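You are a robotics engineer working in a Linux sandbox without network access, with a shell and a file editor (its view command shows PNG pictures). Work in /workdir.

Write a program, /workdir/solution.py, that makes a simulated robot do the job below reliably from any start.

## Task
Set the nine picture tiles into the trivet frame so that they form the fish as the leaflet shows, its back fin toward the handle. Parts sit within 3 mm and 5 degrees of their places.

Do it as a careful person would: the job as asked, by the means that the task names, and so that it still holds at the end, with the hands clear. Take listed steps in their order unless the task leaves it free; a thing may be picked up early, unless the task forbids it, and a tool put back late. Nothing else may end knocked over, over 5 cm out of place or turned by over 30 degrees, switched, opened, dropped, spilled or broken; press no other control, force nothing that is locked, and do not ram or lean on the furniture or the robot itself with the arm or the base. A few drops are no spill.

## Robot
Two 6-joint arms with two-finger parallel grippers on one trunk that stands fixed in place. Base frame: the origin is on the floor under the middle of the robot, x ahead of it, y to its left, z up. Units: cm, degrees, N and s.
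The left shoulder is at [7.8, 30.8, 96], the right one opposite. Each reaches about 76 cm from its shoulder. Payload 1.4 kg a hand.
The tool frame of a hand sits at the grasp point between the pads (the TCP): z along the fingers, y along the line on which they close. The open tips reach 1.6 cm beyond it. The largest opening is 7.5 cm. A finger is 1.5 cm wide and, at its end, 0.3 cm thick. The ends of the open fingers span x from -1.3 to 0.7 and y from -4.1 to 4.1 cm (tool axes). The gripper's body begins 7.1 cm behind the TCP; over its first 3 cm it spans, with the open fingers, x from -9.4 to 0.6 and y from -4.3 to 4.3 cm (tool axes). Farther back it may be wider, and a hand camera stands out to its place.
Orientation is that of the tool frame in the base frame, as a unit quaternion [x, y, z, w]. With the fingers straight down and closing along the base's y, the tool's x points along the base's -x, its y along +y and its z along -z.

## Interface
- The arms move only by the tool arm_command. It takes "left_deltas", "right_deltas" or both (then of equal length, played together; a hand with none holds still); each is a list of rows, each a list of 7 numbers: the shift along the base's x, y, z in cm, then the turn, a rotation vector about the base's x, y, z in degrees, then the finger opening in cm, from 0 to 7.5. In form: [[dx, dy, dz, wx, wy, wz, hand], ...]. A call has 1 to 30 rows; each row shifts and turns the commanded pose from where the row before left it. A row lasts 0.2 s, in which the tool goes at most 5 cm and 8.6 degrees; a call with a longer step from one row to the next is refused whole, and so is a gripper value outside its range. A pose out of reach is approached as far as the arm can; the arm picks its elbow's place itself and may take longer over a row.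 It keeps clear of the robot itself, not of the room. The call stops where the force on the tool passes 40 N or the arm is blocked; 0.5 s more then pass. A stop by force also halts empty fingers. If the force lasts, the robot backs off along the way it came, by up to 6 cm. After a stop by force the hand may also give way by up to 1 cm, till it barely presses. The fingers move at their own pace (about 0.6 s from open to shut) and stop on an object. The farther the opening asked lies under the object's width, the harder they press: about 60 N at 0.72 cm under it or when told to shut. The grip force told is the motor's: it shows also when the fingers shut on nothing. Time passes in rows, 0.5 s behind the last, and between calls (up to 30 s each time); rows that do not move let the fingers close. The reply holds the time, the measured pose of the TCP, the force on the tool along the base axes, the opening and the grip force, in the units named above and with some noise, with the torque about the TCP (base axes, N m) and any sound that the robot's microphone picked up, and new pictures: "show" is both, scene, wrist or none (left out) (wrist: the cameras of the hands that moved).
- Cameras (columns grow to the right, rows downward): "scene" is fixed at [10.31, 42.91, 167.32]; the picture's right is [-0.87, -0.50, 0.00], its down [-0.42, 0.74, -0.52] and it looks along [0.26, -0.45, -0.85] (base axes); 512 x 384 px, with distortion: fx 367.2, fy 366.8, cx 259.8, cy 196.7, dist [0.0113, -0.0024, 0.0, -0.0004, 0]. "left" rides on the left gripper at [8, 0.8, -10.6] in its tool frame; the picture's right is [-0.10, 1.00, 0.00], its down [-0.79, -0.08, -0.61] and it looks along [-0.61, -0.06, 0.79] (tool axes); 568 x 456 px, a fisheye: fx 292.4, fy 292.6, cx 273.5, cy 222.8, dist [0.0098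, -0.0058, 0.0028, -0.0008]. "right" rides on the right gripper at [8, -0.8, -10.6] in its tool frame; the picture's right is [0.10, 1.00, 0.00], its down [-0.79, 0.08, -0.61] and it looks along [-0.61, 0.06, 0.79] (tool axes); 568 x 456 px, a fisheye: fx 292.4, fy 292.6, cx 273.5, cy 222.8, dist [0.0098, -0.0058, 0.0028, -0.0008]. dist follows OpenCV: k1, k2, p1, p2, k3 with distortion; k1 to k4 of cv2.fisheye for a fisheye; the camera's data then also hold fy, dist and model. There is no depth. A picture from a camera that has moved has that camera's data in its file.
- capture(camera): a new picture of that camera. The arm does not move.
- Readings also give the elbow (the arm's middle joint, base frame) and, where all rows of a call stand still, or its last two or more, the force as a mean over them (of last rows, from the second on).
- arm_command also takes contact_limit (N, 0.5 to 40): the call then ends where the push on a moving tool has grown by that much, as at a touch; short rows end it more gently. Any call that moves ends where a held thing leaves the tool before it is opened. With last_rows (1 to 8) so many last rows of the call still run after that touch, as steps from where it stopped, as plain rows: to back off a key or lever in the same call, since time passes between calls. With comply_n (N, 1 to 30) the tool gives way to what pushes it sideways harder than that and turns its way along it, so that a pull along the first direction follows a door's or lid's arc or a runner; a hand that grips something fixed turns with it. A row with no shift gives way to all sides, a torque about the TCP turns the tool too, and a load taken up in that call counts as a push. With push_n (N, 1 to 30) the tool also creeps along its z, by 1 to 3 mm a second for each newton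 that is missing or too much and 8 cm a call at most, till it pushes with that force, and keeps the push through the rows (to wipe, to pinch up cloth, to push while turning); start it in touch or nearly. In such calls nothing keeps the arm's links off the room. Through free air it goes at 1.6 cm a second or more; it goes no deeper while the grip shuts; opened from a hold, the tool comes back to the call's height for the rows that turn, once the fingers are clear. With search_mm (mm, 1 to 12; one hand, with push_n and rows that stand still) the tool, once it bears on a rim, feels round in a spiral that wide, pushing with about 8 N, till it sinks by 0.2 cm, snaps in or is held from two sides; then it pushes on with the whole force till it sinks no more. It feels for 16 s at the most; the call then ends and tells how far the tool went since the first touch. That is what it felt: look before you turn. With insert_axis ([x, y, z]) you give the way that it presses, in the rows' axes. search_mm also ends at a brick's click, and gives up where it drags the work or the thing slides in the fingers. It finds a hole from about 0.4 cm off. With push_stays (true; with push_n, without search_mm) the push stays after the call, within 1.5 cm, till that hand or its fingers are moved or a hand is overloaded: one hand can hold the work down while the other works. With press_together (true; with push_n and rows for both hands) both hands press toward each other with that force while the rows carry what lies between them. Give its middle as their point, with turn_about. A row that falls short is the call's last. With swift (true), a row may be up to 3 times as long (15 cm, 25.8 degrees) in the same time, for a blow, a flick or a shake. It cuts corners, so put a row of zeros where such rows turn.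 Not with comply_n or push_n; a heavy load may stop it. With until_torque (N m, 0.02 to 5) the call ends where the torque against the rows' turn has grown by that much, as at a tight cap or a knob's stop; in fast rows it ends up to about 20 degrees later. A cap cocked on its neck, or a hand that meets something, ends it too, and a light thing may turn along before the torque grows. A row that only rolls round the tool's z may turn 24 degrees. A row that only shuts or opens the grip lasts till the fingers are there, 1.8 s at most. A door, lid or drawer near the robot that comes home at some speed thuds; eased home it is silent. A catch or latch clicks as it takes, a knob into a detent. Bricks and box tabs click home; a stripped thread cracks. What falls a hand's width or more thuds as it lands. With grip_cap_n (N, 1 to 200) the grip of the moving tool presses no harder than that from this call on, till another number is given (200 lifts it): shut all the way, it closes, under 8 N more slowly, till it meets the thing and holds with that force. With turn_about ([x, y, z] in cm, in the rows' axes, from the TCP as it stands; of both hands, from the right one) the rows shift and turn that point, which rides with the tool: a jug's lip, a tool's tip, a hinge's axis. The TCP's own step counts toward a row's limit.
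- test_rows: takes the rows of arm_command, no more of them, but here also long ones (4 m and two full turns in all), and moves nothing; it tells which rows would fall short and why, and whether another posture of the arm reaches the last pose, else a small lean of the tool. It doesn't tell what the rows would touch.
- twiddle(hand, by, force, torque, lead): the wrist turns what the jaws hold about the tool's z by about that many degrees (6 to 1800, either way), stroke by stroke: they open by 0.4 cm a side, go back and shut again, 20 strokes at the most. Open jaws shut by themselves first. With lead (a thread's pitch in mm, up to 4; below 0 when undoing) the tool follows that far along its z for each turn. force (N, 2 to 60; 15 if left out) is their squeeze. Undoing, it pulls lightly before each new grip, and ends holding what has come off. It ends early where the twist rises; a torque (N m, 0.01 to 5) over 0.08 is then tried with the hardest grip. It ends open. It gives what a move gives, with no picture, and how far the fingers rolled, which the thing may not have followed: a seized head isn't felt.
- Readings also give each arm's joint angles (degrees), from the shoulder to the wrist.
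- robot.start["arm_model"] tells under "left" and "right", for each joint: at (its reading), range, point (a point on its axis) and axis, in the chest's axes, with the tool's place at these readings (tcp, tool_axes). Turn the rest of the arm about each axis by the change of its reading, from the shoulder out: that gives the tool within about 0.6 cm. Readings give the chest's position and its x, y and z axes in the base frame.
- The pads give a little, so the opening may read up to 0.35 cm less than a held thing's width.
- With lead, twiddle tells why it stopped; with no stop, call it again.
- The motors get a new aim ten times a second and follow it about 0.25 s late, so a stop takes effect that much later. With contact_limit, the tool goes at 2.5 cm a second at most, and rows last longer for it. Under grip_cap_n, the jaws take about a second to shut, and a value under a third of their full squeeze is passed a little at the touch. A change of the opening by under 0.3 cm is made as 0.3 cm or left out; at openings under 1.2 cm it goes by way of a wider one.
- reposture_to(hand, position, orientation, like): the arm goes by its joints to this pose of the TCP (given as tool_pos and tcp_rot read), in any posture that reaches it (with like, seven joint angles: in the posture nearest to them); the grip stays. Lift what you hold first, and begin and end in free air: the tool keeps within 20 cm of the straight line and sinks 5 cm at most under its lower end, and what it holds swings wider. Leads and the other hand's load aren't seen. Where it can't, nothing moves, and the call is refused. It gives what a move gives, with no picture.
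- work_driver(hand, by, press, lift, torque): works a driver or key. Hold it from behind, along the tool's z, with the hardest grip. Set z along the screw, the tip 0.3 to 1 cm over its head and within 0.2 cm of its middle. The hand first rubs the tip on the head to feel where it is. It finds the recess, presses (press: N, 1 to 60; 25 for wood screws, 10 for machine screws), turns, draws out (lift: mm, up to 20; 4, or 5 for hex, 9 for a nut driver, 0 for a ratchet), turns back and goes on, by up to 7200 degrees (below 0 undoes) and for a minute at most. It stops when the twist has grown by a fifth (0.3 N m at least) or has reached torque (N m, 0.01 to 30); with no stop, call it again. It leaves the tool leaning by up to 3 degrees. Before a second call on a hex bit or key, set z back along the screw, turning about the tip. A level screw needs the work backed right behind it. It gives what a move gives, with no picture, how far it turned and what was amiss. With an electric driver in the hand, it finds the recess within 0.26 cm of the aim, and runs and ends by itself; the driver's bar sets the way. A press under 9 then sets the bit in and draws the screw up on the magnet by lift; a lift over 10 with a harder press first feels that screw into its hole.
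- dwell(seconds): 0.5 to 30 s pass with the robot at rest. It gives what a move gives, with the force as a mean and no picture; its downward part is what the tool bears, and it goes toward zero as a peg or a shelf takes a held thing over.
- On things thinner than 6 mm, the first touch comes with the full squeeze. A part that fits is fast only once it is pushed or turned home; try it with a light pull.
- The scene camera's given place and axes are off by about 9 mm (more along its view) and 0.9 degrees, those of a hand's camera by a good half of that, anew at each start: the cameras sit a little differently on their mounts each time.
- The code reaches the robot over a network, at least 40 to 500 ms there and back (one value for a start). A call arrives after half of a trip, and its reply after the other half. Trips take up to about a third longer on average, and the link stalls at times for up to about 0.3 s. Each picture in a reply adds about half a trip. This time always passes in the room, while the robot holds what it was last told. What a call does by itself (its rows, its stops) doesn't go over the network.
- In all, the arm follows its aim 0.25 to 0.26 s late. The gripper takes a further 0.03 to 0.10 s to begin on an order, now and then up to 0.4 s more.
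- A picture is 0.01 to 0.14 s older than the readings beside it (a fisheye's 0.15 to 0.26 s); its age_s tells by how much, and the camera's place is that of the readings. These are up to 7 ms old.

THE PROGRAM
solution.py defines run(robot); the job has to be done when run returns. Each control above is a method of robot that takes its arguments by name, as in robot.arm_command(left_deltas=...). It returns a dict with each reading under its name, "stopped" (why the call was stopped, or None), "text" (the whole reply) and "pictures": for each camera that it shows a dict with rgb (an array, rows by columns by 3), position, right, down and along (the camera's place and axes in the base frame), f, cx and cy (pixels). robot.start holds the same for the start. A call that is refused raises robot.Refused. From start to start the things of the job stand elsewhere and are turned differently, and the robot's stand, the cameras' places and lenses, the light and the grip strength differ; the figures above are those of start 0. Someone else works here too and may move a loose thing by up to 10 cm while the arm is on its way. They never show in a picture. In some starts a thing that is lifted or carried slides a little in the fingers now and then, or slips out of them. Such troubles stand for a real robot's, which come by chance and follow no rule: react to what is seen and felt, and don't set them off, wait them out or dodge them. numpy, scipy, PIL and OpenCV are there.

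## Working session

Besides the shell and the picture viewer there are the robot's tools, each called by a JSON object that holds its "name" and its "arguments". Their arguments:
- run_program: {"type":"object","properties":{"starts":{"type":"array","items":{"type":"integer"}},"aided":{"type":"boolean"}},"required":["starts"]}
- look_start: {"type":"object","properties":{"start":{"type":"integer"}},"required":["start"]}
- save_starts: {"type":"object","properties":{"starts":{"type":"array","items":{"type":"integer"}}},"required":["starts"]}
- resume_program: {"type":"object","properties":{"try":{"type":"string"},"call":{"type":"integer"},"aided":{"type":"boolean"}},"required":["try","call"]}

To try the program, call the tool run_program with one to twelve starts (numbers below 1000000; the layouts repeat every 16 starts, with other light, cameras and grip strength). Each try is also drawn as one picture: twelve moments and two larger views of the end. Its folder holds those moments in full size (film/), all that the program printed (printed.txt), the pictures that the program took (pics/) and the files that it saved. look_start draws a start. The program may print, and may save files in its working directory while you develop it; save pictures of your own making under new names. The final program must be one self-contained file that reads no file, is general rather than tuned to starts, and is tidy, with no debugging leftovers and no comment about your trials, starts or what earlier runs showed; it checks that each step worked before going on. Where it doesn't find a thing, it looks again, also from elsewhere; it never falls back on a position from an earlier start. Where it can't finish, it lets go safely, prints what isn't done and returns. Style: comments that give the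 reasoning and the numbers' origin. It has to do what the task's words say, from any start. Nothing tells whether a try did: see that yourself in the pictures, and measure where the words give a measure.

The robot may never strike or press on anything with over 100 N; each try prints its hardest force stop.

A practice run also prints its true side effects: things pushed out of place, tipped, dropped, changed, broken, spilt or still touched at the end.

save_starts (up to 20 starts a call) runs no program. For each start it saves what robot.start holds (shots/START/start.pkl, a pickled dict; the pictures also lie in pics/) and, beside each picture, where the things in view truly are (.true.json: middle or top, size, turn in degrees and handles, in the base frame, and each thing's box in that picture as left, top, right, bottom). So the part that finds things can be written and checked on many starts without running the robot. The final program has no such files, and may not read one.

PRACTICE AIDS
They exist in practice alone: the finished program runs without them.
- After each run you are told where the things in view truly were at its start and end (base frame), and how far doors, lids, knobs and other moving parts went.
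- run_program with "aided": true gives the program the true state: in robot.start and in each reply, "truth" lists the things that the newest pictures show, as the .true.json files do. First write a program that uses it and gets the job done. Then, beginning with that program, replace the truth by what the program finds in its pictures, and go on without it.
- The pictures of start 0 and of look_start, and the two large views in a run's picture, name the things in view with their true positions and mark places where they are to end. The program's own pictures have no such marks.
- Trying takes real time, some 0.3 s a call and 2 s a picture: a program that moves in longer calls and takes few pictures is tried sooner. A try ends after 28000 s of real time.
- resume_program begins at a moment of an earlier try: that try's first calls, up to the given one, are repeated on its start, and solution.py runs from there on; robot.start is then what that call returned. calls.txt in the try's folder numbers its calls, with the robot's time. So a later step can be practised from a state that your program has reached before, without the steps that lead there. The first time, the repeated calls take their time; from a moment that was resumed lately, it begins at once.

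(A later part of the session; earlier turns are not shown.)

```bash
cd /workdir && cat src/p5_job.py src/dev.py src/x_offset.py show.py rl.py
```

```text
# -------------------------------------------------------------------------------- the job
# Poses (x, y, z, yaw, lean) of the left hand, mirrored for the right. From a round of lookouts
# the two cameras see the table in front of the robot from three angles each.
ROUNDS_OF_LOOKOUTS = [[(27, 27, 98, 0, 0), (39, 26, 98, 0, 25), (38, 14, 97, -22, 32)],
                      [(33, 14, 100, -30, 10), (40, 30, 101, -35, 25), (30, 20, 96, 10, 25)]]
PARKED = (27, 38, 94, 0, 0)
SEARCH_POINTS = [(x, y) for y in (-20, 20, 0, -38, 38) for x in (48, 32)]
CLEAR_MATCH = 0.45      # fit_tile gives the right tile 0.5 to 0.95, look-alikes up to 0.4
NUDGE_REACH = 2.0       # a tile that is further off its pocket is picked up again
CARRYING = TABLE + THICK + HOVER    # the height of a carried tile's top


def mirrored(hand, x, y, z, yaw, lean):
    return hand_pose(x, y * SIDES[hand], z, yaw * SIDES[hand], lean)


def levelled(thing):
    return level(*thing[:3, 3], yaw_of(thing))


def as_it_lies(tile):
    """Under a few degrees, the table's level is surer than the tilt seen in one tile."""
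    return levelled(tile) if tilt_of(tile) < 4 else tile


def corner_error(offset):
    """How far a tile's worst corner is from its place along the pocket's sides."""
    return abs(offset[:2, 3]).max() + HALF * np.radians(abs(yaw_of(offset)))


def sits(offset, eye):
    """Whether a tile is down in its pocket; offset and the camera's place are in the pocket's axes.

    One that has caught on a rib has a corner 0.3 to 0.5 cm too high. Depth is seen to about 1% of
    the distance, so the tile is also judged by where its corners show in the plane it should lie in.
    """
    places = np.array([(x, y, 0) for x in (-HALF, HALF) for y in (-HALF, HALF)])
    corners = apply(offset, places)
    in_plane = eye + (corners - eye) * eye[2] / (eye[2] - corners[:, 2:])
    sits.dbg = corners[:, 2].max(), abs(in_plane - places).max(), norm(eye)  # dev
    return corners[:, 2].max() < 0.014 * norm(eye) and abs(in_plane - places).max() < 0.28


def best_tile(view, name, guesses, **options):
    """The best of the guesses once refined, and its match; the pose is None if none is clear."""
    tile, match = max((fit_tile(view, name, guess, **options) for guess in guesses),
                      key=lambda fit: fit[1], default=(None, 0.0))
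    return (tile if match > CLEAR_MATCH else None), match


def find_tile(view, name, expected, reach=13):
    """A tile's pose in a close picture: where it is expected, or else within reach of that."""
    tile, match = best_tile(view, name, [expected])
    if match < 0.6:
        guesses = [guess for on_table in (True, False)
                   for guess in guess_tiles(view, name, level(*expected[:3, 3]), reach, reach, on_table)]
        tile, match = best_tile(view, name, [expected] + guesses)
    note('tile', name, match=match, tile=tile, expected=expected)  # dev
    return tile


class Job:
    def __init__(self, robot):
        self.readings = dict(robot.start)
        self.arms = [Arm(hand, robot, self.readings) for hand in SIDES]
        self.table = None
        self.working = None     # the arm that is not parked
        self.carrier = None     # the arm that holds a tile
        self.held = None        # that tile's pose in the tool's axes
        self.spot = None        # where it is to be laid down; None for its pocket
        self.doubt = None       # a point round which things are not as they were thought to be
        self.failed = []        # the grips (hand, side) that went wrong for the present tile
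        self.nudges = 0         # how often it has been nudged

    # ---- looking over the table
    def calibrate(self, shots):
        """Sets each arm's camera mount and joint offsets; returns the frame's pose, if it is seen.

        shots holds each arm's pictures, each with the tool's pose as read.
        """
        sightings, first, handle = [], None, np.zeros(4)
        for arm in self.arms:
            mount = find_mount([View(picture, read @ arm.mount) for picture, read in shots[arm]],
                               arm.mount, WIDE_OPEN)
            if mount is None:
                return None
            arm.mount = mount
            for picture, read in shots[arm]:
                view = View(picture, read @ mount)
                fits = (fit_frame(view, guess) for guess in guess_frame(view, level(45, 0, TABLE), 25, 35))
                frame, covariance = next(filter(None, fits), (None, None))
                if frame is not None:
                    first = frame if first is None else first
                    quarters = level(yaw=90 * round(yaw_of(inv(frame) @ first) / 90))
                    turn = np.kron(np.eye(2), quarters[:3, :3])
                    handle += handle_side(view, frame @ quarters)
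                    sightings.append((arm.hand, read, inv(read) @ frame @ quarters, turn.T @ covariance @ turn))
        hands = [hand for hand, *_ in sightings]
        if min(map(hands.count, SIDES)) < 2 or handle.max() < 0.5:
            return None
        offsets, frame = fit_joint_offsets(sightings, first)
        for arm in self.arms:
            arm.offsets = offsets[arm.hand]
        note('calibrated', offsets=offsets, mounts={a.hand: a.mount for a in self.arms}, frame=frame)  # dev
        return frame @ level(yaw=90 * handle.argmax())

    def survey(self):
        """Finds the frame, the leaflet, the tiles and room to lay a tile down."""
        shots = {arm: [] for arm in self.arms}
        for lookouts in ROUNDS_OF_LOOKOUTS:
            for arm in self.arms:
                for place in lookouts:
                    arm.move(mirrored(arm.hand, *place))
                    shots[arm].append((arm.picture(), arm.read()))
                arm.move(mirrored(arm.hand, *PARKED))
            if (frame := self.calibrate(shots)) is not None:
                break
        else:
            raise Trouble('the frame is not in sight')
        left, right = [[View(picture, shifted_joints(arm.hand, read, arm.offsets) @ arm.mount)
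                        for picture, read in shots[arm]] for arm in self.arms]
        self.table = Table(frame, find_leaflet([left, right], frame))
        views = [view for pair in zip(left, right) for view in pair]
        for name in TILES:
            found = []
            for view in views[2:] + views[:2]:      # the middle lookouts show the most
                plane = level(42, view.camera[1, 3], TABLE + THICK)
                found.append(best_tile(view, name, guess_tiles(view, name, plane, 30, 32),
                                       slack=(0.5, 2.0), reaches=(4, 3, 2, 2)))
                if found[-1][1] > 0.62:
                    break
            tile, match = max(found, key=lambda fit: fit[1])
            note('search', name, match=match, tile=tile)  # dev
            if tile is not None:
                self.table.loose[name] = levelled(tile)
        # Tiles may be laid down where a picture shows white table, or where one lies now.
        patch = grid(4, 4, 2)
        for spot in grid(12, 27, 1 / 3).reshape(-1, 3) + frame[:3, 3] - (8, 0, 0):
            looks = (view.from_above(level(*spot), patch) for view in views)
            if (any((shown & (colours.min(-1) > 0.72)).all() for colours, shown in looks)
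                    or any(norm((tile[:3, 3] - spot)[:2]) < 2.2 for tile in self.table.loose.values())):
                self.table.bare_spots.append(spot + (0, 0, THICK))
        note('table', spots=self.table.bare_spots, leaflet=self.table.leaflet)  # dev
        # A tile that isn't on the map would be in the way unawares.
        for name in TILES:
            if name not in self.table.loose:
                self.seek(name, SEARCH_POINTS)

    def views_round(self, points):
        """Pictures of these points, each from two sides, taken as they are asked for."""
        for point in points:
            for arm, tool in self.table.viewpoints(self.arms, point):
                self.travel(arm, tool)
                yield arm.look(), point

    def sight_frame(self, view, expected, tiles):
        """The frame's pose in a picture, near the expected one or else within 13 cm, or None.

        tiles are those in the air; these and the loose ones may hide parts of it.
        """
        def guesses():
            yield expected
            yield from guess_frame(view, levelled(expected), 13, 13)

        hiding = list(self.table.loose.values()) + tiles
        fits = (fit_frame(view, guess, self.table.seated, hiding, (20, 14, 10, 7, 4, 3, 3)) for guess in guesses())
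        frame, _ = next(filter(None, fits), (None, None))
        note('frame', fit=frame, expected=expected, others=hiding, seated=list(self.table.seated), agree=fit_frame.dbg[2].sum(), found=fit_frame.dbg[1].sum())  # dev
        if frame is not None:
            self.table.frame = level(*frame[:2, 3], TABLE, yaw_of(frame))
        return frame

    def seek(self, name, points):
        """Looks round these points until a picture shows that tile, or the frame if it is in a hand.

        The other tiles that turn up there are entered too.
        """
        table = self.table
        table.loose.pop(name, None)
        for view, point in self.views_round(points):
            for other in set(TILES) - set(table.seated) - {name if self.carrier else None}:
                # One that has slipped may lie on the frame, a little higher.
                for height in (THICK, SEATED_TOP + 0.5) if other == name else (THICK,):
                    if (tile := find_tile(view, other, level(*point[:2], TABLE + height), 16)) is not None:
                        table.loose[other] = as_it_lies(tile)
                        break
            in_hand = [self.carrier.tool() @ self.held] if self.carrier else []
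            near_frame = norm(table.frame[:2, 3] - point[:2]) < 2 * FRAME_HALF
            frame = self.sight_frame(view, table.frame, in_hand) if near_frame else None
            if name in table.loose or self.carrier and (frame is not None or not near_frame):
                return
        raise Trouble('the frame is not to be found' if self.carrier else f'the {name} tile is not to be found')

    # ---- moving about
    def travel(self, arm, target):
        """Takes a hand across the table, at carrying height or above, with the other one parked."""
        if self.working not in (None, arm):
            self.park()
        self.working = arm
        arm.follow(self.table.route(arm, arm.tool(), target))

    def park(self):
        if self.working:
            self.travel(self.working, mirrored(self.working.hand, *PARKED))
        self.working = None

    def rise(self, arm):
        """Straight up to carrying height."""
        height = CARRYING - DEPTH - points_of(arm.tool(), FINGERTIPS)[:, 2].min()
        if height > 0.5:
            arm.move(raised(arm.tool(), height))

    def retreat(self):
        """After trouble: gets the working hand clear and notes where to look."""
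        if arm := self.working:
            lost = self.carrier and not self.carrier.holds()
            self.doubt = (self.carrier if lost else arm).tool()[:3, 3]
            if lost:
                self.carrier.set_fingers(RELEASE)
                self.carrier = None
            self.rise(arm)

    # ---- one tile
    def sight_tile(self, arm, name):
        """Looks at a loose tile from near; returns how far it lies from where it was expected."""
        expected = self.table.loose[name]
        tile = find_tile(arm.look(), name, expected)
        if tile is None:
            raise Trouble(f'the {name} tile is not where it was')
        self.table.loose[name] = as_it_lies(tile)
        change = to_vector(inv(expected) @ tile)
        return max(norm(change[:3]), norm(change[3:]) / 5)

    def fetch(self, name):
        """Grips and lifts a tile, unless it turns out to have moved."""
        loose = self.table.loose
        arm, way, self.spot = self.table.plan(self.arms, name, self.failed)
        note('plan', name, hand=arm.hand, way=WAYS[way], spot=self.spot)  # dev
        grip, arm.opening = GRIPS[way], APPROACH
        self.travel(arm, raised(loose[name] @ grip, HOVER))
        if self.sight_tile(arm, name) > 2:
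            return
        # The fingers go down beside the tile only once a look from just above it agrees.
        for height, across, upright in ((DEPTH + 1.0, 0.3, 0.4), (0, 0.2, 0.1)):
            for _ in range(3):
                arm.settle(raised(loose[name] @ grip, height), across, upright, 1.5)
                if self.sight_tile(arm, name) > 1.0:
                    return self.rise(arm)
                miss = (raised(loose[name] @ grip, height) - arm.tool())[:3, 3]
                if norm(miss[:2]) < across + 0.2 and abs(miss[2]) < upright + 0.08:
                    break
        # The fingers will centre it. Until it is seated, this grip counts as one that failed.
        held = inv(arm.tool()) @ loose[name]
        self.failed.append((arm.hand, WAYS[way][0]))
        arm.set_fingers(SQUEEZE)
        note('gripped', name, miss=to_vector(inv(loose[name] @ grip) @ arm.tool()), opening=self.readings[arm.hand + '_opening'])  # dev
        self.carrier, self.held = arm, level(y=-held[1, 3]) @ held
        del loose[name]
        if not arm.holds():
            raise Trouble(f'the {name} tile is not in the fingers')
        self.rise(arm)

    def sight_load(self, name):
        """Finds the held tile in a new picture, which is returned."""
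        arm = self.carrier
        view, tool = arm.look(), arm.tool()
        tile = find_tile(view, name, tool @ self.held, 3) if arm.holds() else None
        if tile is None:
            raise Trouble(f'the {name} tile does not show in the fingers')
        self.held = inv(tool) @ tile
        return view

    def let_go(self, name, opening):
        arm = self.carrier
        self.table.loose[name] = arm.tool() @ self.held
        arm.set_fingers(opening)
        self.carrier = None
        self.rise(arm)

    def lay_down(self, name, spot):
        """Puts the held tile on the table. The arm is soft: a few millimetres too deep are a touch."""
        arm = self.carrier
        self.travel(arm, raised(spot, HOVER) @ inv(self.held))
        arm.move(raised(spot, -0.1) @ inv(self.held))
        arm.relax()
        self.let_go(name, APPROACH)
        self.table.loose[name] = spot
        self.failed.pop()

    def drop_height(self, name):
        """How low the held tile can go over its pocket with tile and fingertips touching nothing."""
        tips = apply(inv(self.held), FINGERTIPS)
        beside = [inv(pocket(name)) @ pocket(other) for other in self.table.seated]
        over_tile = any((box_distance(tile, tips * (1, 1, 0), (-HALF, -HALF, -1), (HALF, HALF, 1)) < 0.3).any()
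                        for tile in beside)
        return max(-tips[:, 2].min() - (0 if over_tile else SEATED_TOP - RIM_TOP), RIB_TOP - FLOOR) + 0.22

    def insert(self, name):
        """Lines the held tile up just over its pocket and lets it drop in."""
        arm, frame = self.carrier, self.table.frame

        def over_pocket(height):
            return frame @ raised(pocket(name), height) @ inv(self.held)

        def measure():
            view = self.sight_load(name)
            seen = self.sight_frame(view, frame, [arm.tool() @ self.held])
            if seen is None or norm(to_vector(inv(frame) @ seen)) > 4:
                raise Trouble('the frame is not where it was')
            return seen

        self.travel(arm, over_pocket(CARRYING - TABLE - SEATED_TOP))
        frame = measure()
        if not np.isfinite(self.table.cost(arm, over_pocket(1), 1.0)):
            return
        # It comes into line while it is still above the seated tiles.
        arm.settle(over_pocket(THICK + 0.6), 0.15, 0.4, 1.2)
        frame = measure()
        for tolerance in (0.11, 0.12, 0.13, 0.15, 0.17, 0.2):
            height = self.drop_height(name)
            arm.settle(over_pocket(height), 0.06, 0.12, 0.7, 6)
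            frame = measure()
            offset = inv(frame @ pocket(name)) @ arm.tool() @ self.held
            note('over', name, offset=to_vector(offset), height=height)  # dev
            if corner_error(offset) < tolerance and offset[2, 3] < height + 0.25 and tilt_of(offset) < 3:
                self.let_go(name, RELEASE)
                return self.check_seat(arm.look(), name)
        raise Trouble(f'the {name} tile does not come into line with its pocket')

    def deliver(self, name):
        """Takes the held tile where it was planned to go or, if it can't get there, lays it down."""
        arm, table = self.carrier, self.table
        target = table.home(name) if self.spot is None else self.spot
        if not np.isfinite(table.cost(arm, target @ inv(self.held), 0.95)):
            self.spot = table.nearest_spot(arm, name, self.held)
        if self.spot is None:
            self.insert(name)
        else:
            self.lay_down(name, self.spot)

    def check_seat(self, view, name):
        """Enters a tile as seated if the picture shows it down in its pocket, else as loose.

        Returns the pocket's pose and the tile's, as seen.
        """
        table = self.table
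        if name in table.seated:
            table.seated.remove(name)
        table.loose.pop(name, None)
        tile = find_tile(view, name, table.home(name), 5)
        if tile is None:
            raise Trouble(f'the {name} tile does not show in the frame')
        frame = self.sight_frame(view, table.frame, [tile])
        if frame is None:
            raise Trouble('the frame is not where it was')
        home = frame @ pocket(name)
        if sits(inv(home) @ tile, apply(inv(home), view.camera[:3, 3])):
            table.seated.append(name)
        else:
            table.loose[name] = table.home(name) @ inv(home) @ tile
        note('placed', name, offset=to_vector(inv(home) @ tile), sits=name in table.seated, why=np.array(sits.dbg))  # dev
        return home, tile

    def nudge(self, name):
        """Presses the fingertips on a tile that has caught on a rib, and drags it into its pocket."""
        table = self.table
        touches = level(z=DEPTH) @ GRIPS
        costs = np.array([table.cost(arm, table.home(name) @ touches) + GRIP_COSTS for arm in self.arms])
        arm, way = np.unravel_index(costs.argmin(), costs.shape)
        arm, touch = self.arms[arm], touches[way]
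        arm.opening = HALF
        self.travel(arm, raised(table.home(name) @ touch, CARRYING - TABLE - SEATED_TOP))
        home, tile = self.check_seat(arm.look(), name)
        if name in table.seated or corner_error(inv(home) @ tile) > NUDGE_REACH:
            return
        self.nudges += 1
        x, y, z, _, _, yaw = to_vector(inv(home) @ tile)
        # The soft arm presses with about 5 N when aimed 0.9 cm too deep, and trails in the drag.
        # So the aim passes the place, further each time; the pocket then holds the tile.
        beyond = 0.4 * self.nudges / max(np.hypot(x, y), 0.2)
        stops = [level(x, y, -0.9, yaw), level(-beyond * x, -beyond * y, -0.9, -0.4 * yaw), level(z=-0.9)]
        arm.settle(home @ level(x, y, z + 0.8, yaw) @ touch, 0.3, 0.3, 2.0)
        arm.follow([home @ stop @ touch for stop in stops for _ in range(3)] + [home @ level(z=1.5) @ touch])
        self.rise(arm)
        self.check_seat(arm.look(), name)

    def set_tile(self, name):
        """Takes the step that the state of things calls for until the tile is seated."""
        table, self.failed, self.nudges = self.table, [], 0
        for _ in range(20):
            try:
                if name in table.seated:
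                    return
                if self.doubt is not None or not (self.carrier or name in table.loose):
                    points = [self.doubt] if self.doubt is not None else []
                    self.doubt = None
                    self.seek(name, points + [table.frame[:3, 3]] + SEARCH_POINTS)
                elif self.carrier:
                    self.deliver(name)
                elif corner_error(inv(table.home(name)) @ table.loose[name]) < NUDGE_REACH and self.nudges < 4:
                    self.nudge(name)
                else:
                    self.fetch(name)
            except Trouble as trouble:
                print(f'{name} tile: {trouble}')
                self.retreat()
        raise Trouble(f'the {name} tile could not be set')

    def inspect(self):
        """Looks at the whole picture; a tile that doesn't show in its pocket counts as seated no more."""
        for view, _ in self.views_round([self.table.frame[:3, 3]]):
            for name in TILES:
                try:
                    self.check_seat(view, name)
                except Trouble as trouble:
                    print(trouble)
            return

    def run(self):
        self.survey()
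        for name in TILES:
            self.set_tile(name)
        self.inspect()
        for name in TILES:
            self.set_tile(name)
        self.park()


def run(robot):
    Job(robot).run()


import pickle, time, traceback
LOG = []
def note(kind, name='', **data):
    LOG.append(dict(kind=kind, name=name, **data))
class Spy:
    def __init__(s, robot):
        s.robot, s.start, s.Refused, s.n = robot, robot.start, robot.Refused, 0
        s.keep('start', {}, robot.start)
    def keep(s, call, args, r):
        e = {k: v for k, v in r.items() if k != 'pictures'}
        e['pictures'] = {c: {k: v for k, v in p.items() if k != 'rgb'} for c, p in r.get('pictures', {}).items()}
        LOG.append(dict(kind='call', call=call, args=args, reply=e, n=s.n, cpu=time.process_time()))
    def __getattr__(s, call):
        def f(**args):
            r = getattr(s.robot, call)(**args); s.n += 1; s.keep(call, args, r); return r
        return f
_run = run
def run(robot):
    try: _run(Spy(robot))
    except Exception: print(traceback.format_exc()[-700:])
    finally: pickle.dump(LOG, open('log.pkl', 'wb'))

# dev: let go off the mark
OFF = {'teal': (0.2, 0, 0), 'yellow': (0, 0.3, 0), 'blue': (-0.35, 0, 0), 'pink': (0, 0, 8), 'orange': (0, -0.22, 0), 'green': (-0.3, -0.3, 0), 'purple': (0.6, 0, 0), 'red': (-0.5, 0.4, -10), 'grey': (0, -0.3, 3)}
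_let_go = Job.let_go
def let_go(self, name, opening):
    if opening == RELEASE and name in OFF:
        x, y, yaw = OFF.pop(name); arm = self.carrier
        t = arm.tool() @ self.held
        arm.settle(level(z=0.9 if max(x, y) > 0.25 or abs(yaw) > 5 else 0) @ t @ level(x, y, 0, yaw) @ inv(self.held), 0.05, 0.3, 0.7)
        v = self.sight_load(name); f = self.sight_frame(v, self.table.frame, [arm.tool() @ self.held])
        if f is not None: note('over', name, offset=to_vector(inv(f @ pocket(name)) @ arm.tool() @ self.held), height=-1)
    _let_go(self, name, opening)
Job.let_go = let_go
import pickle, sys, numpy as np
np.set_printoptions(precision=2, suppress=True, linewidth=250)
L = pickle.load(open(sys.argv[1] + '/log.pkl', 'rb'))
a, b = (int(sys.argv[2]), int(sys.argv[3])) if len(sys.argv) > 3 else (0, 9999)
n = 0
for e in L:
    if e['kind'] == 'call':
        n = e['n']
        if not a <= n <= b: continue
        r = e['reply']; ar = e['args']
        if e['call'] == 'capture': print(n, 'capture', ar['camera'], 'cpu%.1f' % e['cpu']); continue
        if 't' not in r: print(n, e['call'], r['text'][:200]); continue
        hand = 'left' if 'left_deltas' in ar or ar.get('camera') == 'left' else 'right'
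        rows = np.array(ar.get(hand + '_deltas', [[0]*7]))
        print(n, hand[0], 't%.1f' % r.get('t', -1), len(rows), rows[:, :6].sum(0), rows[-1, 6], '->', np.array(r[hand + '_tool_pos']), 'op', r[hand + '_opening'], r[hand + '_grip_force'], 'F', np.array(r[hand + '_ft_force']), r['stopped'] or '' if 'stopped' in r else '')
    elif a <= n <= b:
        d = {k: (v if not (isinstance(v, np.ndarray) and v.shape == (4, 4)) else np.r_[v[:3, 3], np.degrees(np.arctan2(v[1, 0], v[0, 0]))]) for k, v in e.items() if k not in ('kind', 'name', 'spots', 'fit', 'others', 'mounts', 'seated')}
        print('   ', e['kind'], e['name'], ' '.join(f'{k}={np.round(v,2) if isinstance(v,(float,np.floating)) else v}' for k, v in d.items()))
# run-log helpers
import glob, pickle, json
for _f in sorted(glob.glob('/workdir/src/p[1-5]*.py')): exec(compile(open(_f).read(),_f,'exec'))
np.set_printoptions(precision=2, suppress=True, linewidth=220)
def note(*a, **k): pass
def cam(p): return pose(Rotation.from_matrix(np.column_stack([p['right'],p['down'],p['along']])).as_matrix(),p['position'])
def toolread(r,h): return pose(Rotation.from_quat(r[h+'_tcp_rot']).as_matrix(),r[h+'_tool_pos'])
def wrap(a): return (a+180)%360-180
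class Run:
    def __init__(s, d):
        s.d = d; s.L = pickle.load(open(d + '/log.pkl', 'rb'))
        s.files = [f for f in sorted(glob.glob(d + '/pics/*.png'), key=lambda f: int(f.split('/')[-1].split('_')[0])) if not f.split('/')[-1].startswith('000')]
        s.caps = {}; rd = {}; k = 0; s.offsets = s.mounts = None
        for i, e in enumerate(s.L):
            if e['kind'] == 'calibrated': s.offsets, s.mounts = e['offsets'], e['mounts']
            if e['kind'] == 'call':
                rd = {**rd, **e['reply']}
                if e['call'] == 'capture':
                    h = e['args']['camera']; notes = []
                    for x in s.L[i+1:]:
                        if x['kind'] == 'call': break
                        notes.append(x)
                    s.caps[e['n']] = dict(hand=h, file=s.files[k] if k < len(s.files) else None, pic=e['reply']['pictures'][h], rd=rd, notes=notes, truth=e['reply'].get('truth')); k += 1
    def tool(s, n):
        c = s.caps[n]; return shifted_joints(c['hand'], toolread(c['rd'], c['hand']), s.offsets[c['hand']])
    def view(s, n):
        c = s.caps[n]; p = dict(c['pic']); p['rgb'] = cv2.imread(c['file'])[..., ::-1]
        return View(p, s.tool(n) @ s.mounts[c['hand']])
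    def note(s, n, kind):
        return next((x for x in s.caps[n]['notes'] if x['kind'] == kind), None)
    def truth(s, n, name):
        return next((t for t in s.caps[n]['truth'] or [] if name in t['name']), None)
def canvas(view, z=2): return cv2.resize(np.clip(view.rgb * view.white, 0, 255).astype(np.uint8)[..., ::-1], None, fx=z, fy=z, interpolation=cv2.INTER_CUBIC).copy()
def dots(im, px, col, z=2, r=1):
    for p in px: cv2.circle(im, tuple(np.round((np.asarray(p) + 0.5) * z * 16 - 8).astype(int)), r * 16, col, -1, cv2.LINE_AA, 4)
```

```bash
cd /workdir && ls runs runs/014_start1 runs/015_start2 && cat runs/015_start2/printed.txt | tail -20 && cat t25.py && python t25.py runs/014_start1 runs/015_start2 2>&1 | tail -70
```

```text
runs:
002_start1
003_start1
004_start1
005_start1
006_start1
007_start5
008_start0
008_start1
008_start2
008_start3
008_start4
008_start5
008_start6
008_start7
009_start10
009_start11
009_start12
009_start13
009_start14
009_start15
009_start8
009_start9
010_start1
011_start1
012_start1
013_start1
014_start1
015_start2

runs/014_start1:
calls.txt
film
film.png
log.pkl
pics
printed.txt
solution.py

runs/015_start2:
calls.txt
film
film.png
log.pkl
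pics
printed.txt
solution.py
orange tile: the right hand was stopped: something is in its way
orange tile: the right hand was stopped: something is in its way
orange tile: the right hand was stopped: something is in its way
orange tile: the right hand was stopped: something is in its way
orange tile: the right hand was stopped: something is in its way
orange tile: the right hand was stopped: something is in its way
Traceback (most recent call last):
  File "solution.py", line 1384, in run
    try: _run(Spy(robot))
         ~~~~^^^^^^^^^^^^
  File "solution.py", line 1350, in run
    Job(robot).run()
    ~~~~~~~~~~~~~~^^
  File "solution.py", line 1342, in run
    self.set_tile(name)
    ~~~~~~~~~~~~~^^^^^^
  File "solution.py", line 1327, in set_tile
    raise Trouble(f'the {name} tile could not be set')
<run_path>.Trouble: the orange tile could not be set

# measured offsets (over, placed) against truth
from rl import *
import sys
E = {'over': [], 'placed': []}
for d in sys.argv[1:]:
    R = Run(d)
    for n in R.caps:
        for x in R.caps[n]['notes']:
            if x['kind'] in E and R.caps[n]['truth']:
                t, f = R.truth(n, x['name']), R.truth(n, 'frame')
                if not t or not f: continue
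                F = level(*f['centre'][:2], TABLE, f['yaw'] + 90) @ level(-1.8)
                o = to_vector(inv(F @ pocket(x['name'])) @ level(*t['centre'][:2], t['centre'][2] + 0.79, t['yaw'] + 90))
                E[x['kind']].append(x['offset'] - o)
                if len(sys.argv) == 2 or abs((x['offset'] - o)[:2]).max() > 0.2: print(d[5:], n, x['kind'], x['name'], 'true', o[[0, 1, 2, 5]], t['tilt'], 'seen', x['offset'])
for k, e in E.items(): print(k, len(e), 'mean', np.mean(e, 0), 'std', np.std(e, 0), 'max', np.abs(e).max(0))
015_start2 76 over yellow true [-0.02 -0.2   0.79  0.  ] 0 seen [-0.    0.    0.75  0.04  0.07 -0.46]
015_start2 122 over blue true [-0.32  0.22  0.89  0.  ] 1 seen [-0.27 -0.11  0.86 -0.73 -0.14 -0.69]
015_start2 249 placed orange true [ 0.   -0.3   0.29 -1.  ] 6 seen [-0.04 -0.09  0.18 -6.1  -1.2  -0.86]
over 28 mean [ 0.06  0.03 -0.12 -0.03  0.02 -0.23] std [0.06 0.12 0.06 0.3  0.28 0.37] max [0.19 0.33 0.25 0.73 0.86 1.04]
placed 22 mean [ 0.    0.06 -0.07 -2.33 -0.32 -0.06] std [0.06 0.1  0.08 2.95 0.71 0.38] max [0.11 0.21 0.2  6.3  1.2  1.04]
```

View /workdir/start0/pics/000_scene.png

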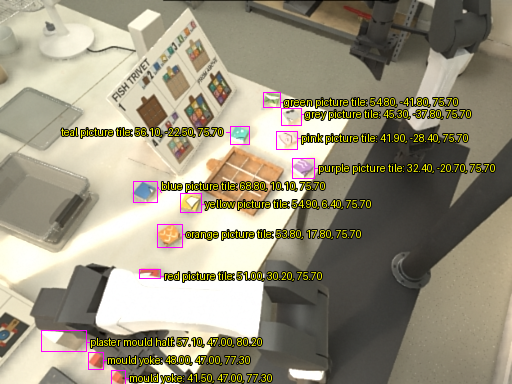

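View /workdir/runs/015_start2/film.png

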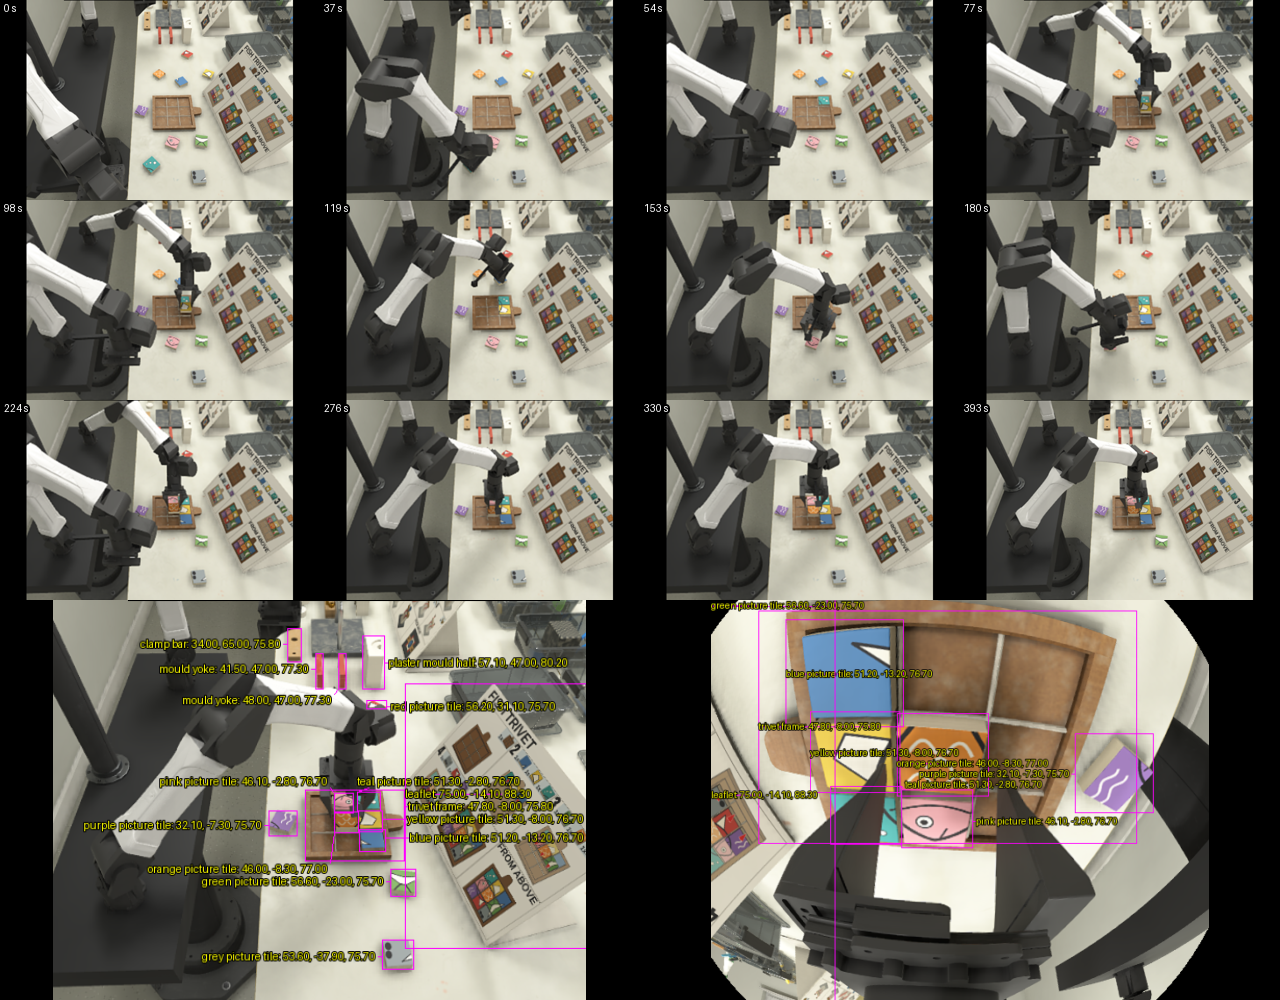

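```bash
cd /workdir && python show.py runs/015_start2 195 250 | cut -c1-220
```

```text
195 l t224.6 1 [-0.12  0.12 -0.59  0.34  0.39 -0.18] 4.1 -> [46.52 -8.37 79.81] op 4.67 52.5 F [-0.5  1.   0.2] 
196 l t225.5 1 [-0.   -0.   -0.29  0.03 -0.02 -0.19] 4.1 -> [46.55 -8.41 79.61] op 4.67 51.7 F [-0.8 -0.1  0.8] 
197 l t226.4 1 [-0.02  0.03 -0.15  0.03 -0.02 -0.19] 4.1 -> [46.53 -8.41 79.5 ] op 4.67 52.2 F [ 0.5 -0.6 -0.4] 
198 capture left cpu25.5
    tile orange match=0.72 tile=[48.22 -7.35 79.4   2.05] expected=[48.21 -7.34 79.4   2.03]
    frame  expected=[48.25 -7.36 75.68  2.15] agree=111 found=115
    over orange offset=[ 0.19 -0.    1.25  0.01  0.27 -0.16] height=1.12
199 l t227.9 1 [-0.13  0.01 -0.09 -0.02 -0.19  0.12] 4.1 -> [46.49 -8.4  79.4 ] op 4.67 52.2 F [ 0.6  0.7 -0.3] 
200 l t228.8 1 [-0.1  -0.   -0.02 -0.03 -0.3   0.15] 4.1 -> [46.26 -8.2  78.79] op 4.67 52.4 F [ 1.3 -0.6  0. ] 
201 l t229.7 1 [ 0.06 -0.14  0.41 -0.08 -0.35  0.17] 4.1 -> [46.2  -8.27 78.81] op 4.67 52.4 F [-1.6 -0.2 -1. ] 
202 l t230.6 1 [ 0.1  -0.09  0.4  -0.3  -0.32 -0.15] 4.1 -> [46.33 -8.31 79.18] op 4.67 52.7 F [ 5.2 -4.4 -1.8] 
203 l t231.5 1 [ 0.01 -0.06  0.14 -0.06 -0.09 -0.15] 4.1 -> [46.26 -8.39 79.18] op 4.67 52.5 F [ 0.3  0.2 -1. ] 
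204 l t232.3 1 [ 0.06 -0.01  0.14 -0.12 -0.11 -0.03] 4.1 -> [46.43 -8.48 79.47] op 4.67 52.5 F [ 0.1  0.3 -1.4] 
205 capture left cpu25.6
    tile orange match=0.73 tile=[48.13 -7.42 79.36  2.36] expected=[48.13 -7.43 79.36  2.17]
    frame  expected=[48.13 -7.41 75.64  2.22] agree=113 found=116
    over orange offset=[ 0.05 -0.07  1.2   0.19 -0.19  0.04] height=1.13
206 l t233.7 1 [-0.   -0.16  0.   -0.   -0.    0.  ] 4.1 -> [46.39 -8.62 79.54] op 4.67 52.3 F [-5.3  4.3 -0.7] 
207 l t234.6 1 [ 0.03 -0.06 -0.05  0.12  0.04  0.17] 4.1 -> [46.47 -8.63 79.65] op 4.67 51.8 F [-1.6  0.5 -0.9] 
208 l t235.6 1 [-0.03 -0.05 -0.12  0.07  0.07  0.04] 4.1 -> [46.64 -8.82 79.96] op 4.67 51.8 F [ 5.3 -4.5 -1.7] 
209 l t236.4 1 [-0.15  0.08 -0.34  0.32  0.4   0.01] 4.1 -> [46.4  -8.78 79.67] op 4.67 51.9 F [-0.5  1.9  0.3] 
210 l t237.3 1 [ 0.02  0.05 -0.14  0.05  0.08  0.1 ] 4.1 -> [46.41 -8.8  79.72] op 4.67 52.8 F [ 4.3 -2.3 -1.4] 
211 l t238.2 1 [ 0.01  0.07 -0.17  0.12  0.15  0.14] 4.1 -> [46.37 -8.77 79.63] op 4.67 52.0 F [-0.5  0.6 -0.1] 
212 l t239.1 1 [ 0.04  0.05 -0.11  0.01  0.04 -0.25] 4.1 -> [46.36 -8.66 79.41] op 4.67 51.7 F [-1.6  0.6 -0.5] 
213 l t240.0 1 [ 0.05 -0.03  0.04  0.07 -0.08 -0.03] 4.1 -> [46.41 -8.7  79.43] op 4.67 51.8 F [-1.4  1.7 -1.5] 
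214 capture left cpu25.8
    tile orange match=0.74 tile=[48.11 -7.64 79.32  1.84] expected=[48.12 -7.64 79.32  2.39]
    frame  expected=[48.17 -7.41 75.    2.31] agree=100 found=107
    over orange offset=[-0.01 -0.38  1.18  0.31 -0.36 -0.44] height=-1
215 l t241.7 2 [0. 0. 0. 0. 0. 0.] 5.6 -> [46.48 -8.74 79.49] op 5.59 0.1 F [-1.4  0.8 -0.7] 
216 l t242.5 1 [ 0.02 -0.01  1.93  0.    0.   -0.  ] 5.6 -> [46.5  -8.57 80.59] op 5.59 0.0 F [ 2.  -1.5 -1.7] 
217 capture left cpu26.0
    tile orange match=0.13 tile=None expected=[48.19 -7.33 77.5   2.26]
218 l t244.2 1 [ 0.01 -0.01  0.8  -0.    0.    0.  ] 5.6 -> [46.53 -8.78 81.52] op 5.59 0.1 F [-1.  0. -1.] 
219 l t248.1 16 [-19.42  46.51  12.26  22.44  22.54  88.02] 5.6 -> [27.2  37.61 94.38] op 5.59 0.1 F [-0.6 -0.7 -1.4] 
220 r t250.8 10 [ 15.72  26.62  -3.47   0.95 -29.68  20.34] 5.6 -> [ 40.31 -10.75  91.15] op 5.62 0.1 F [2.6 1.  0.5] 
221 capture right cpu26.5
    tile grey match=0.1 tile=None expected=[48.13 -6.76 76.5   0.  ]
    tile red match=0.02 tile=None expected=[48.13 -6.76 76.5   0.  ]
    tile orange match=0.86 tile=[48.02 -7.37 78.38  0.49] expected=[48.13 -6.76 76.5   0.  ]
    tile purple match=0.0 tile=None expected=[48.13 -6.76 76.5   0.  ]
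    tile green match=0.7 tile=[ 59.31 -21.8   76.83 172.45] expected=[48.13 -6.76 76.5   0.  ]
    frame  expected=[48.19 -7.33 75.    2.26] agree=239 found=246
222 r t256.8 12 [ 5.93  1.47 -9.26 -8.07 14.94 71.73] 2.375 -> [46.44 -9.41 81.98] op 2.39 0.1 F [ 3.3  2.2 -0.3] 
223 capture right cpu29.1
    tile orange match=0.96 tile=[48.35 -7.21 78.28  0.53] expected=[48.31 -7.06 77.5   1.47]
    frame  expected=[48.31 -7.06 75.    1.47] agree=176 found=193
    placed orange offset=[-0.03 -0.19  0.2  -6.19 -1.02 -1.35] sits=False why=[ 0.5   0.26 16.41]
224 r t258.1 1 [-0.17 -0.04 -1.72 -0.01  0.41 -0.54] 2.375 -> [46.3  -9.4  80.41] op 2.39 0.1 F [-0.1  0.6  0.3] 
225 r t259.0 1 [-0.04 -0.04 -0.31 -0.    0.22 -0.34] 2.375 -> [46.23 -9.42 80.14] op 2.39 0.1 F [0.7 0.5 0.1] 
226 r t261.7 10 [0.06 0.14 0.32 0.11 0.37 0.86] 2.375 -> [45.94 -9.54 79.71] op 2.39 0.1 F [-1.8 -1.3 -1.5] 
227 r t262.6 1 [ 0.03  0.02  1.63  0.   -0.   -0.  ] 2.375 -> [46.13 -9.49 81.31] op 2.39 0.0 F [ 3.2  1.4 -1.2] 
228 capture right cpu29.3
    tile orange match=0.81 tile=[48.34 -7.15 78.33  0.35] expected=[48.37 -7.   77.5   1.83]
    frame  expected=[48.37 -7.   75.    1.83] agree=184 found=201
    placed orange offset=[-0.05 -0.13  0.21 -6.3  -1.12 -1.36] sits=False why=[ 0.52  0.2  15.84]
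229 r t264.0 1 [ 0.17  0.27  0.58  0.38 -0.98  0.47] 2.375 -> [46.33 -9.22 81.93] op 2.39 0.1 F [-2.7 -1.3 -0.7] 
230 capture right cpu29.5
    tile orange match=0.96 tile=[48.31 -7.11 78.27  0.62] expected=[48.36 -7.   77.5   1.65]
    frame  expected=[48.36 -7.   75.    1.65] agree=177 found=193
    placed orange offset=[-0.03 -0.17  0.2  -6.16 -0.9  -1.34] sits=False why=[ 0.49  0.25 16.29]
231 r t265.3 1 [-0.11 -0.12 -1.67  0.19 -0.02 -0.9 ] 2.375 -> [46.46 -9.15 80.95] op 2.39 0.0 F [ 4.4  2.2 -0.8] 
232 r t266.2 1 [-0.18 -0.15 -0.72 -0.32  0.62 -0.36] 2.375 -> [46.18 -9.32 80.17] op 2.39 0.1 F [-1.8 -0.9  0.4] 
233 r t268.9 10 [ 0.07  0.12  0.29 -0.18  0.09  1.11] 2.375 -> [45.88 -9.45 79.74] op 2.39 0.1 F [ 1.4 -0.4 -1.6] 
234 r t269.9 1 [ 0.03  0.02  1.55 -0.    0.    0.  ] 2.375 -> [46.14 -9.3  81.34] op 2.39 0.1 F [-4.7 -2.6 -0.6] 
235 capture right cpu29.7
    tile orange match=0.89 tile=[48.33 -7.15 78.26  0.56] expected=[48.33 -6.92 77.5   1.91]
    frame  expected=[48.33 -6.92 75.    1.91] agree=172 found=194
    placed orange offset=[-0.04 -0.15  0.21 -6.15 -0.85 -1.15] sits=False why=[ 0.5   0.22 15.83]
236 r t271.2 1 [ 0.14  0.1   0.55  0.45 -0.56  0.19] 2.375 -> [46.23 -9.16 81.89] op 2.39 0.1 F [ 1.8  0.7 -0.3] 
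237 capture right cpu29.8
    tile orange match=0.97 tile=[48.32 -7.12 78.3   0.48] expected=[48.35 -6.97 77.5   1.67]
    frame  expected=[48.35 -6.97 75.    1.67] agree=175 found=191
    placed orange offset=[-0.03 -0.17  0.22 -6.18 -1.16 -1.31] sits=False why=[ 0.53  0.23 16.21]
238 r t272.6 1 [-0.01 -0.17 -1.59  0.42  0.06 -1.25] 2.375 -> [46.48 -9.05 81.12] op 2.39 0.0 F [5.6 2.8 0.7] 
239 r t273.5 1 [-0.2  -0.24 -0.85 -0.74  0.74 -0.48] 2.375 -> [46.19 -9.31 80.12] op 2.39 0.0 F [-7.6 -1.8  0.4] 
240 r t276.1 10 [ 0.07  0.11  0.36 -0.08 -0.16  0.97] 2.375 -> [45.88 -9.51 79.71] op 2.39 0.1 F [-4.  -2.5 -0.4] 
241 r t277.1 1 [ 0.03  0.02  1.6  -0.    0.    0.  ] 2.375 -> [46.09 -9.41 81.35] op 2.39 0.0 F [-4.  -1.3 -0.1] 
242 capture right cpu30.1
    tile orange match=0.89 tile=[48.4  -7.26 78.23  0.56] expected=[48.33 -6.92 77.5   1.73]
    frame  expected=[48.33 -6.92 75.    1.73] agree=187 found=203
    placed orange offset=[-0.04 -0.11  0.18 -5.92 -1.2  -0.99] sits=False why=[ 0.48  0.19 15.8 ]
243 r t278.4 1 [ 0.24  0.07  0.54  0.15 -0.74  0.51] 2.375 -> [46.28 -9.29 81.84] op 2.39 0.1 F [-3.1 -1.9 -1.7] 
244 capture right cpu30.2
    tile orange match=0.98 tile=[48.39 -7.23 78.24  0.7 ] expected=[48.41 -7.13 77.5   1.5 ]
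    frame  expected=[48.41 -7.13 75.    1.5 ] agree=173 found=192
    placed orange offset=[-0.01 -0.16  0.19 -6.07 -1.04 -1.03] sits=False why=[ 0.48  0.23 16.19]
245 r t279.7 1 [-0.   -0.15 -1.61  0.25  0.02 -0.71] 2.375 -> [46.54 -9.31 81.1 ] op 2.39 0.2 F [4.4 2.4 0.1] 
246 r t280.7 1 [-0.2  -0.12 -0.89 -0.23  0.77 -0.51] 2.375 -> [46.32 -9.43 80.21] op 2.39 0.1 F [-3.2 -2.8  1. ] 
247 r t283.4 10 [-0.01  0.11  0.24 -0.05  0.37  1.04] 2.375 -> [46.02 -9.62 79.73] op 2.39 0.0 F [-1.3  0.4 -0.9] 
248 r t284.3 1 [ 0.03  0.02  1.59 -0.    0.   -0.  ] 2.375 -> [46.28 -9.55 81.33] op 2.39 0.1 F [ 3.3  2.3 -0.8] 
249 capture right cpu30.5
    tile orange match=0.81 tile=[48.42 -7.23 78.3   0.72] expected=[48.38 -7.05 77.5   1.68]
    frame  expected=[48.38 -7.05 75.    1.68] agree=187 found=206
    placed orange offset=[-0.04 -0.09  0.18 -6.1  -1.2  -0.86] sits=False why=[ 0.49  0.18 15.84]
250 r t288.2 12 [ -5.56  -1.71   9.64   8.11 -16.14 -72.24] 2.375 -> [ 40.88 -10.99  91.28] op 2.39 0.0 F [-1.5 -1.4 -1.5] 
```

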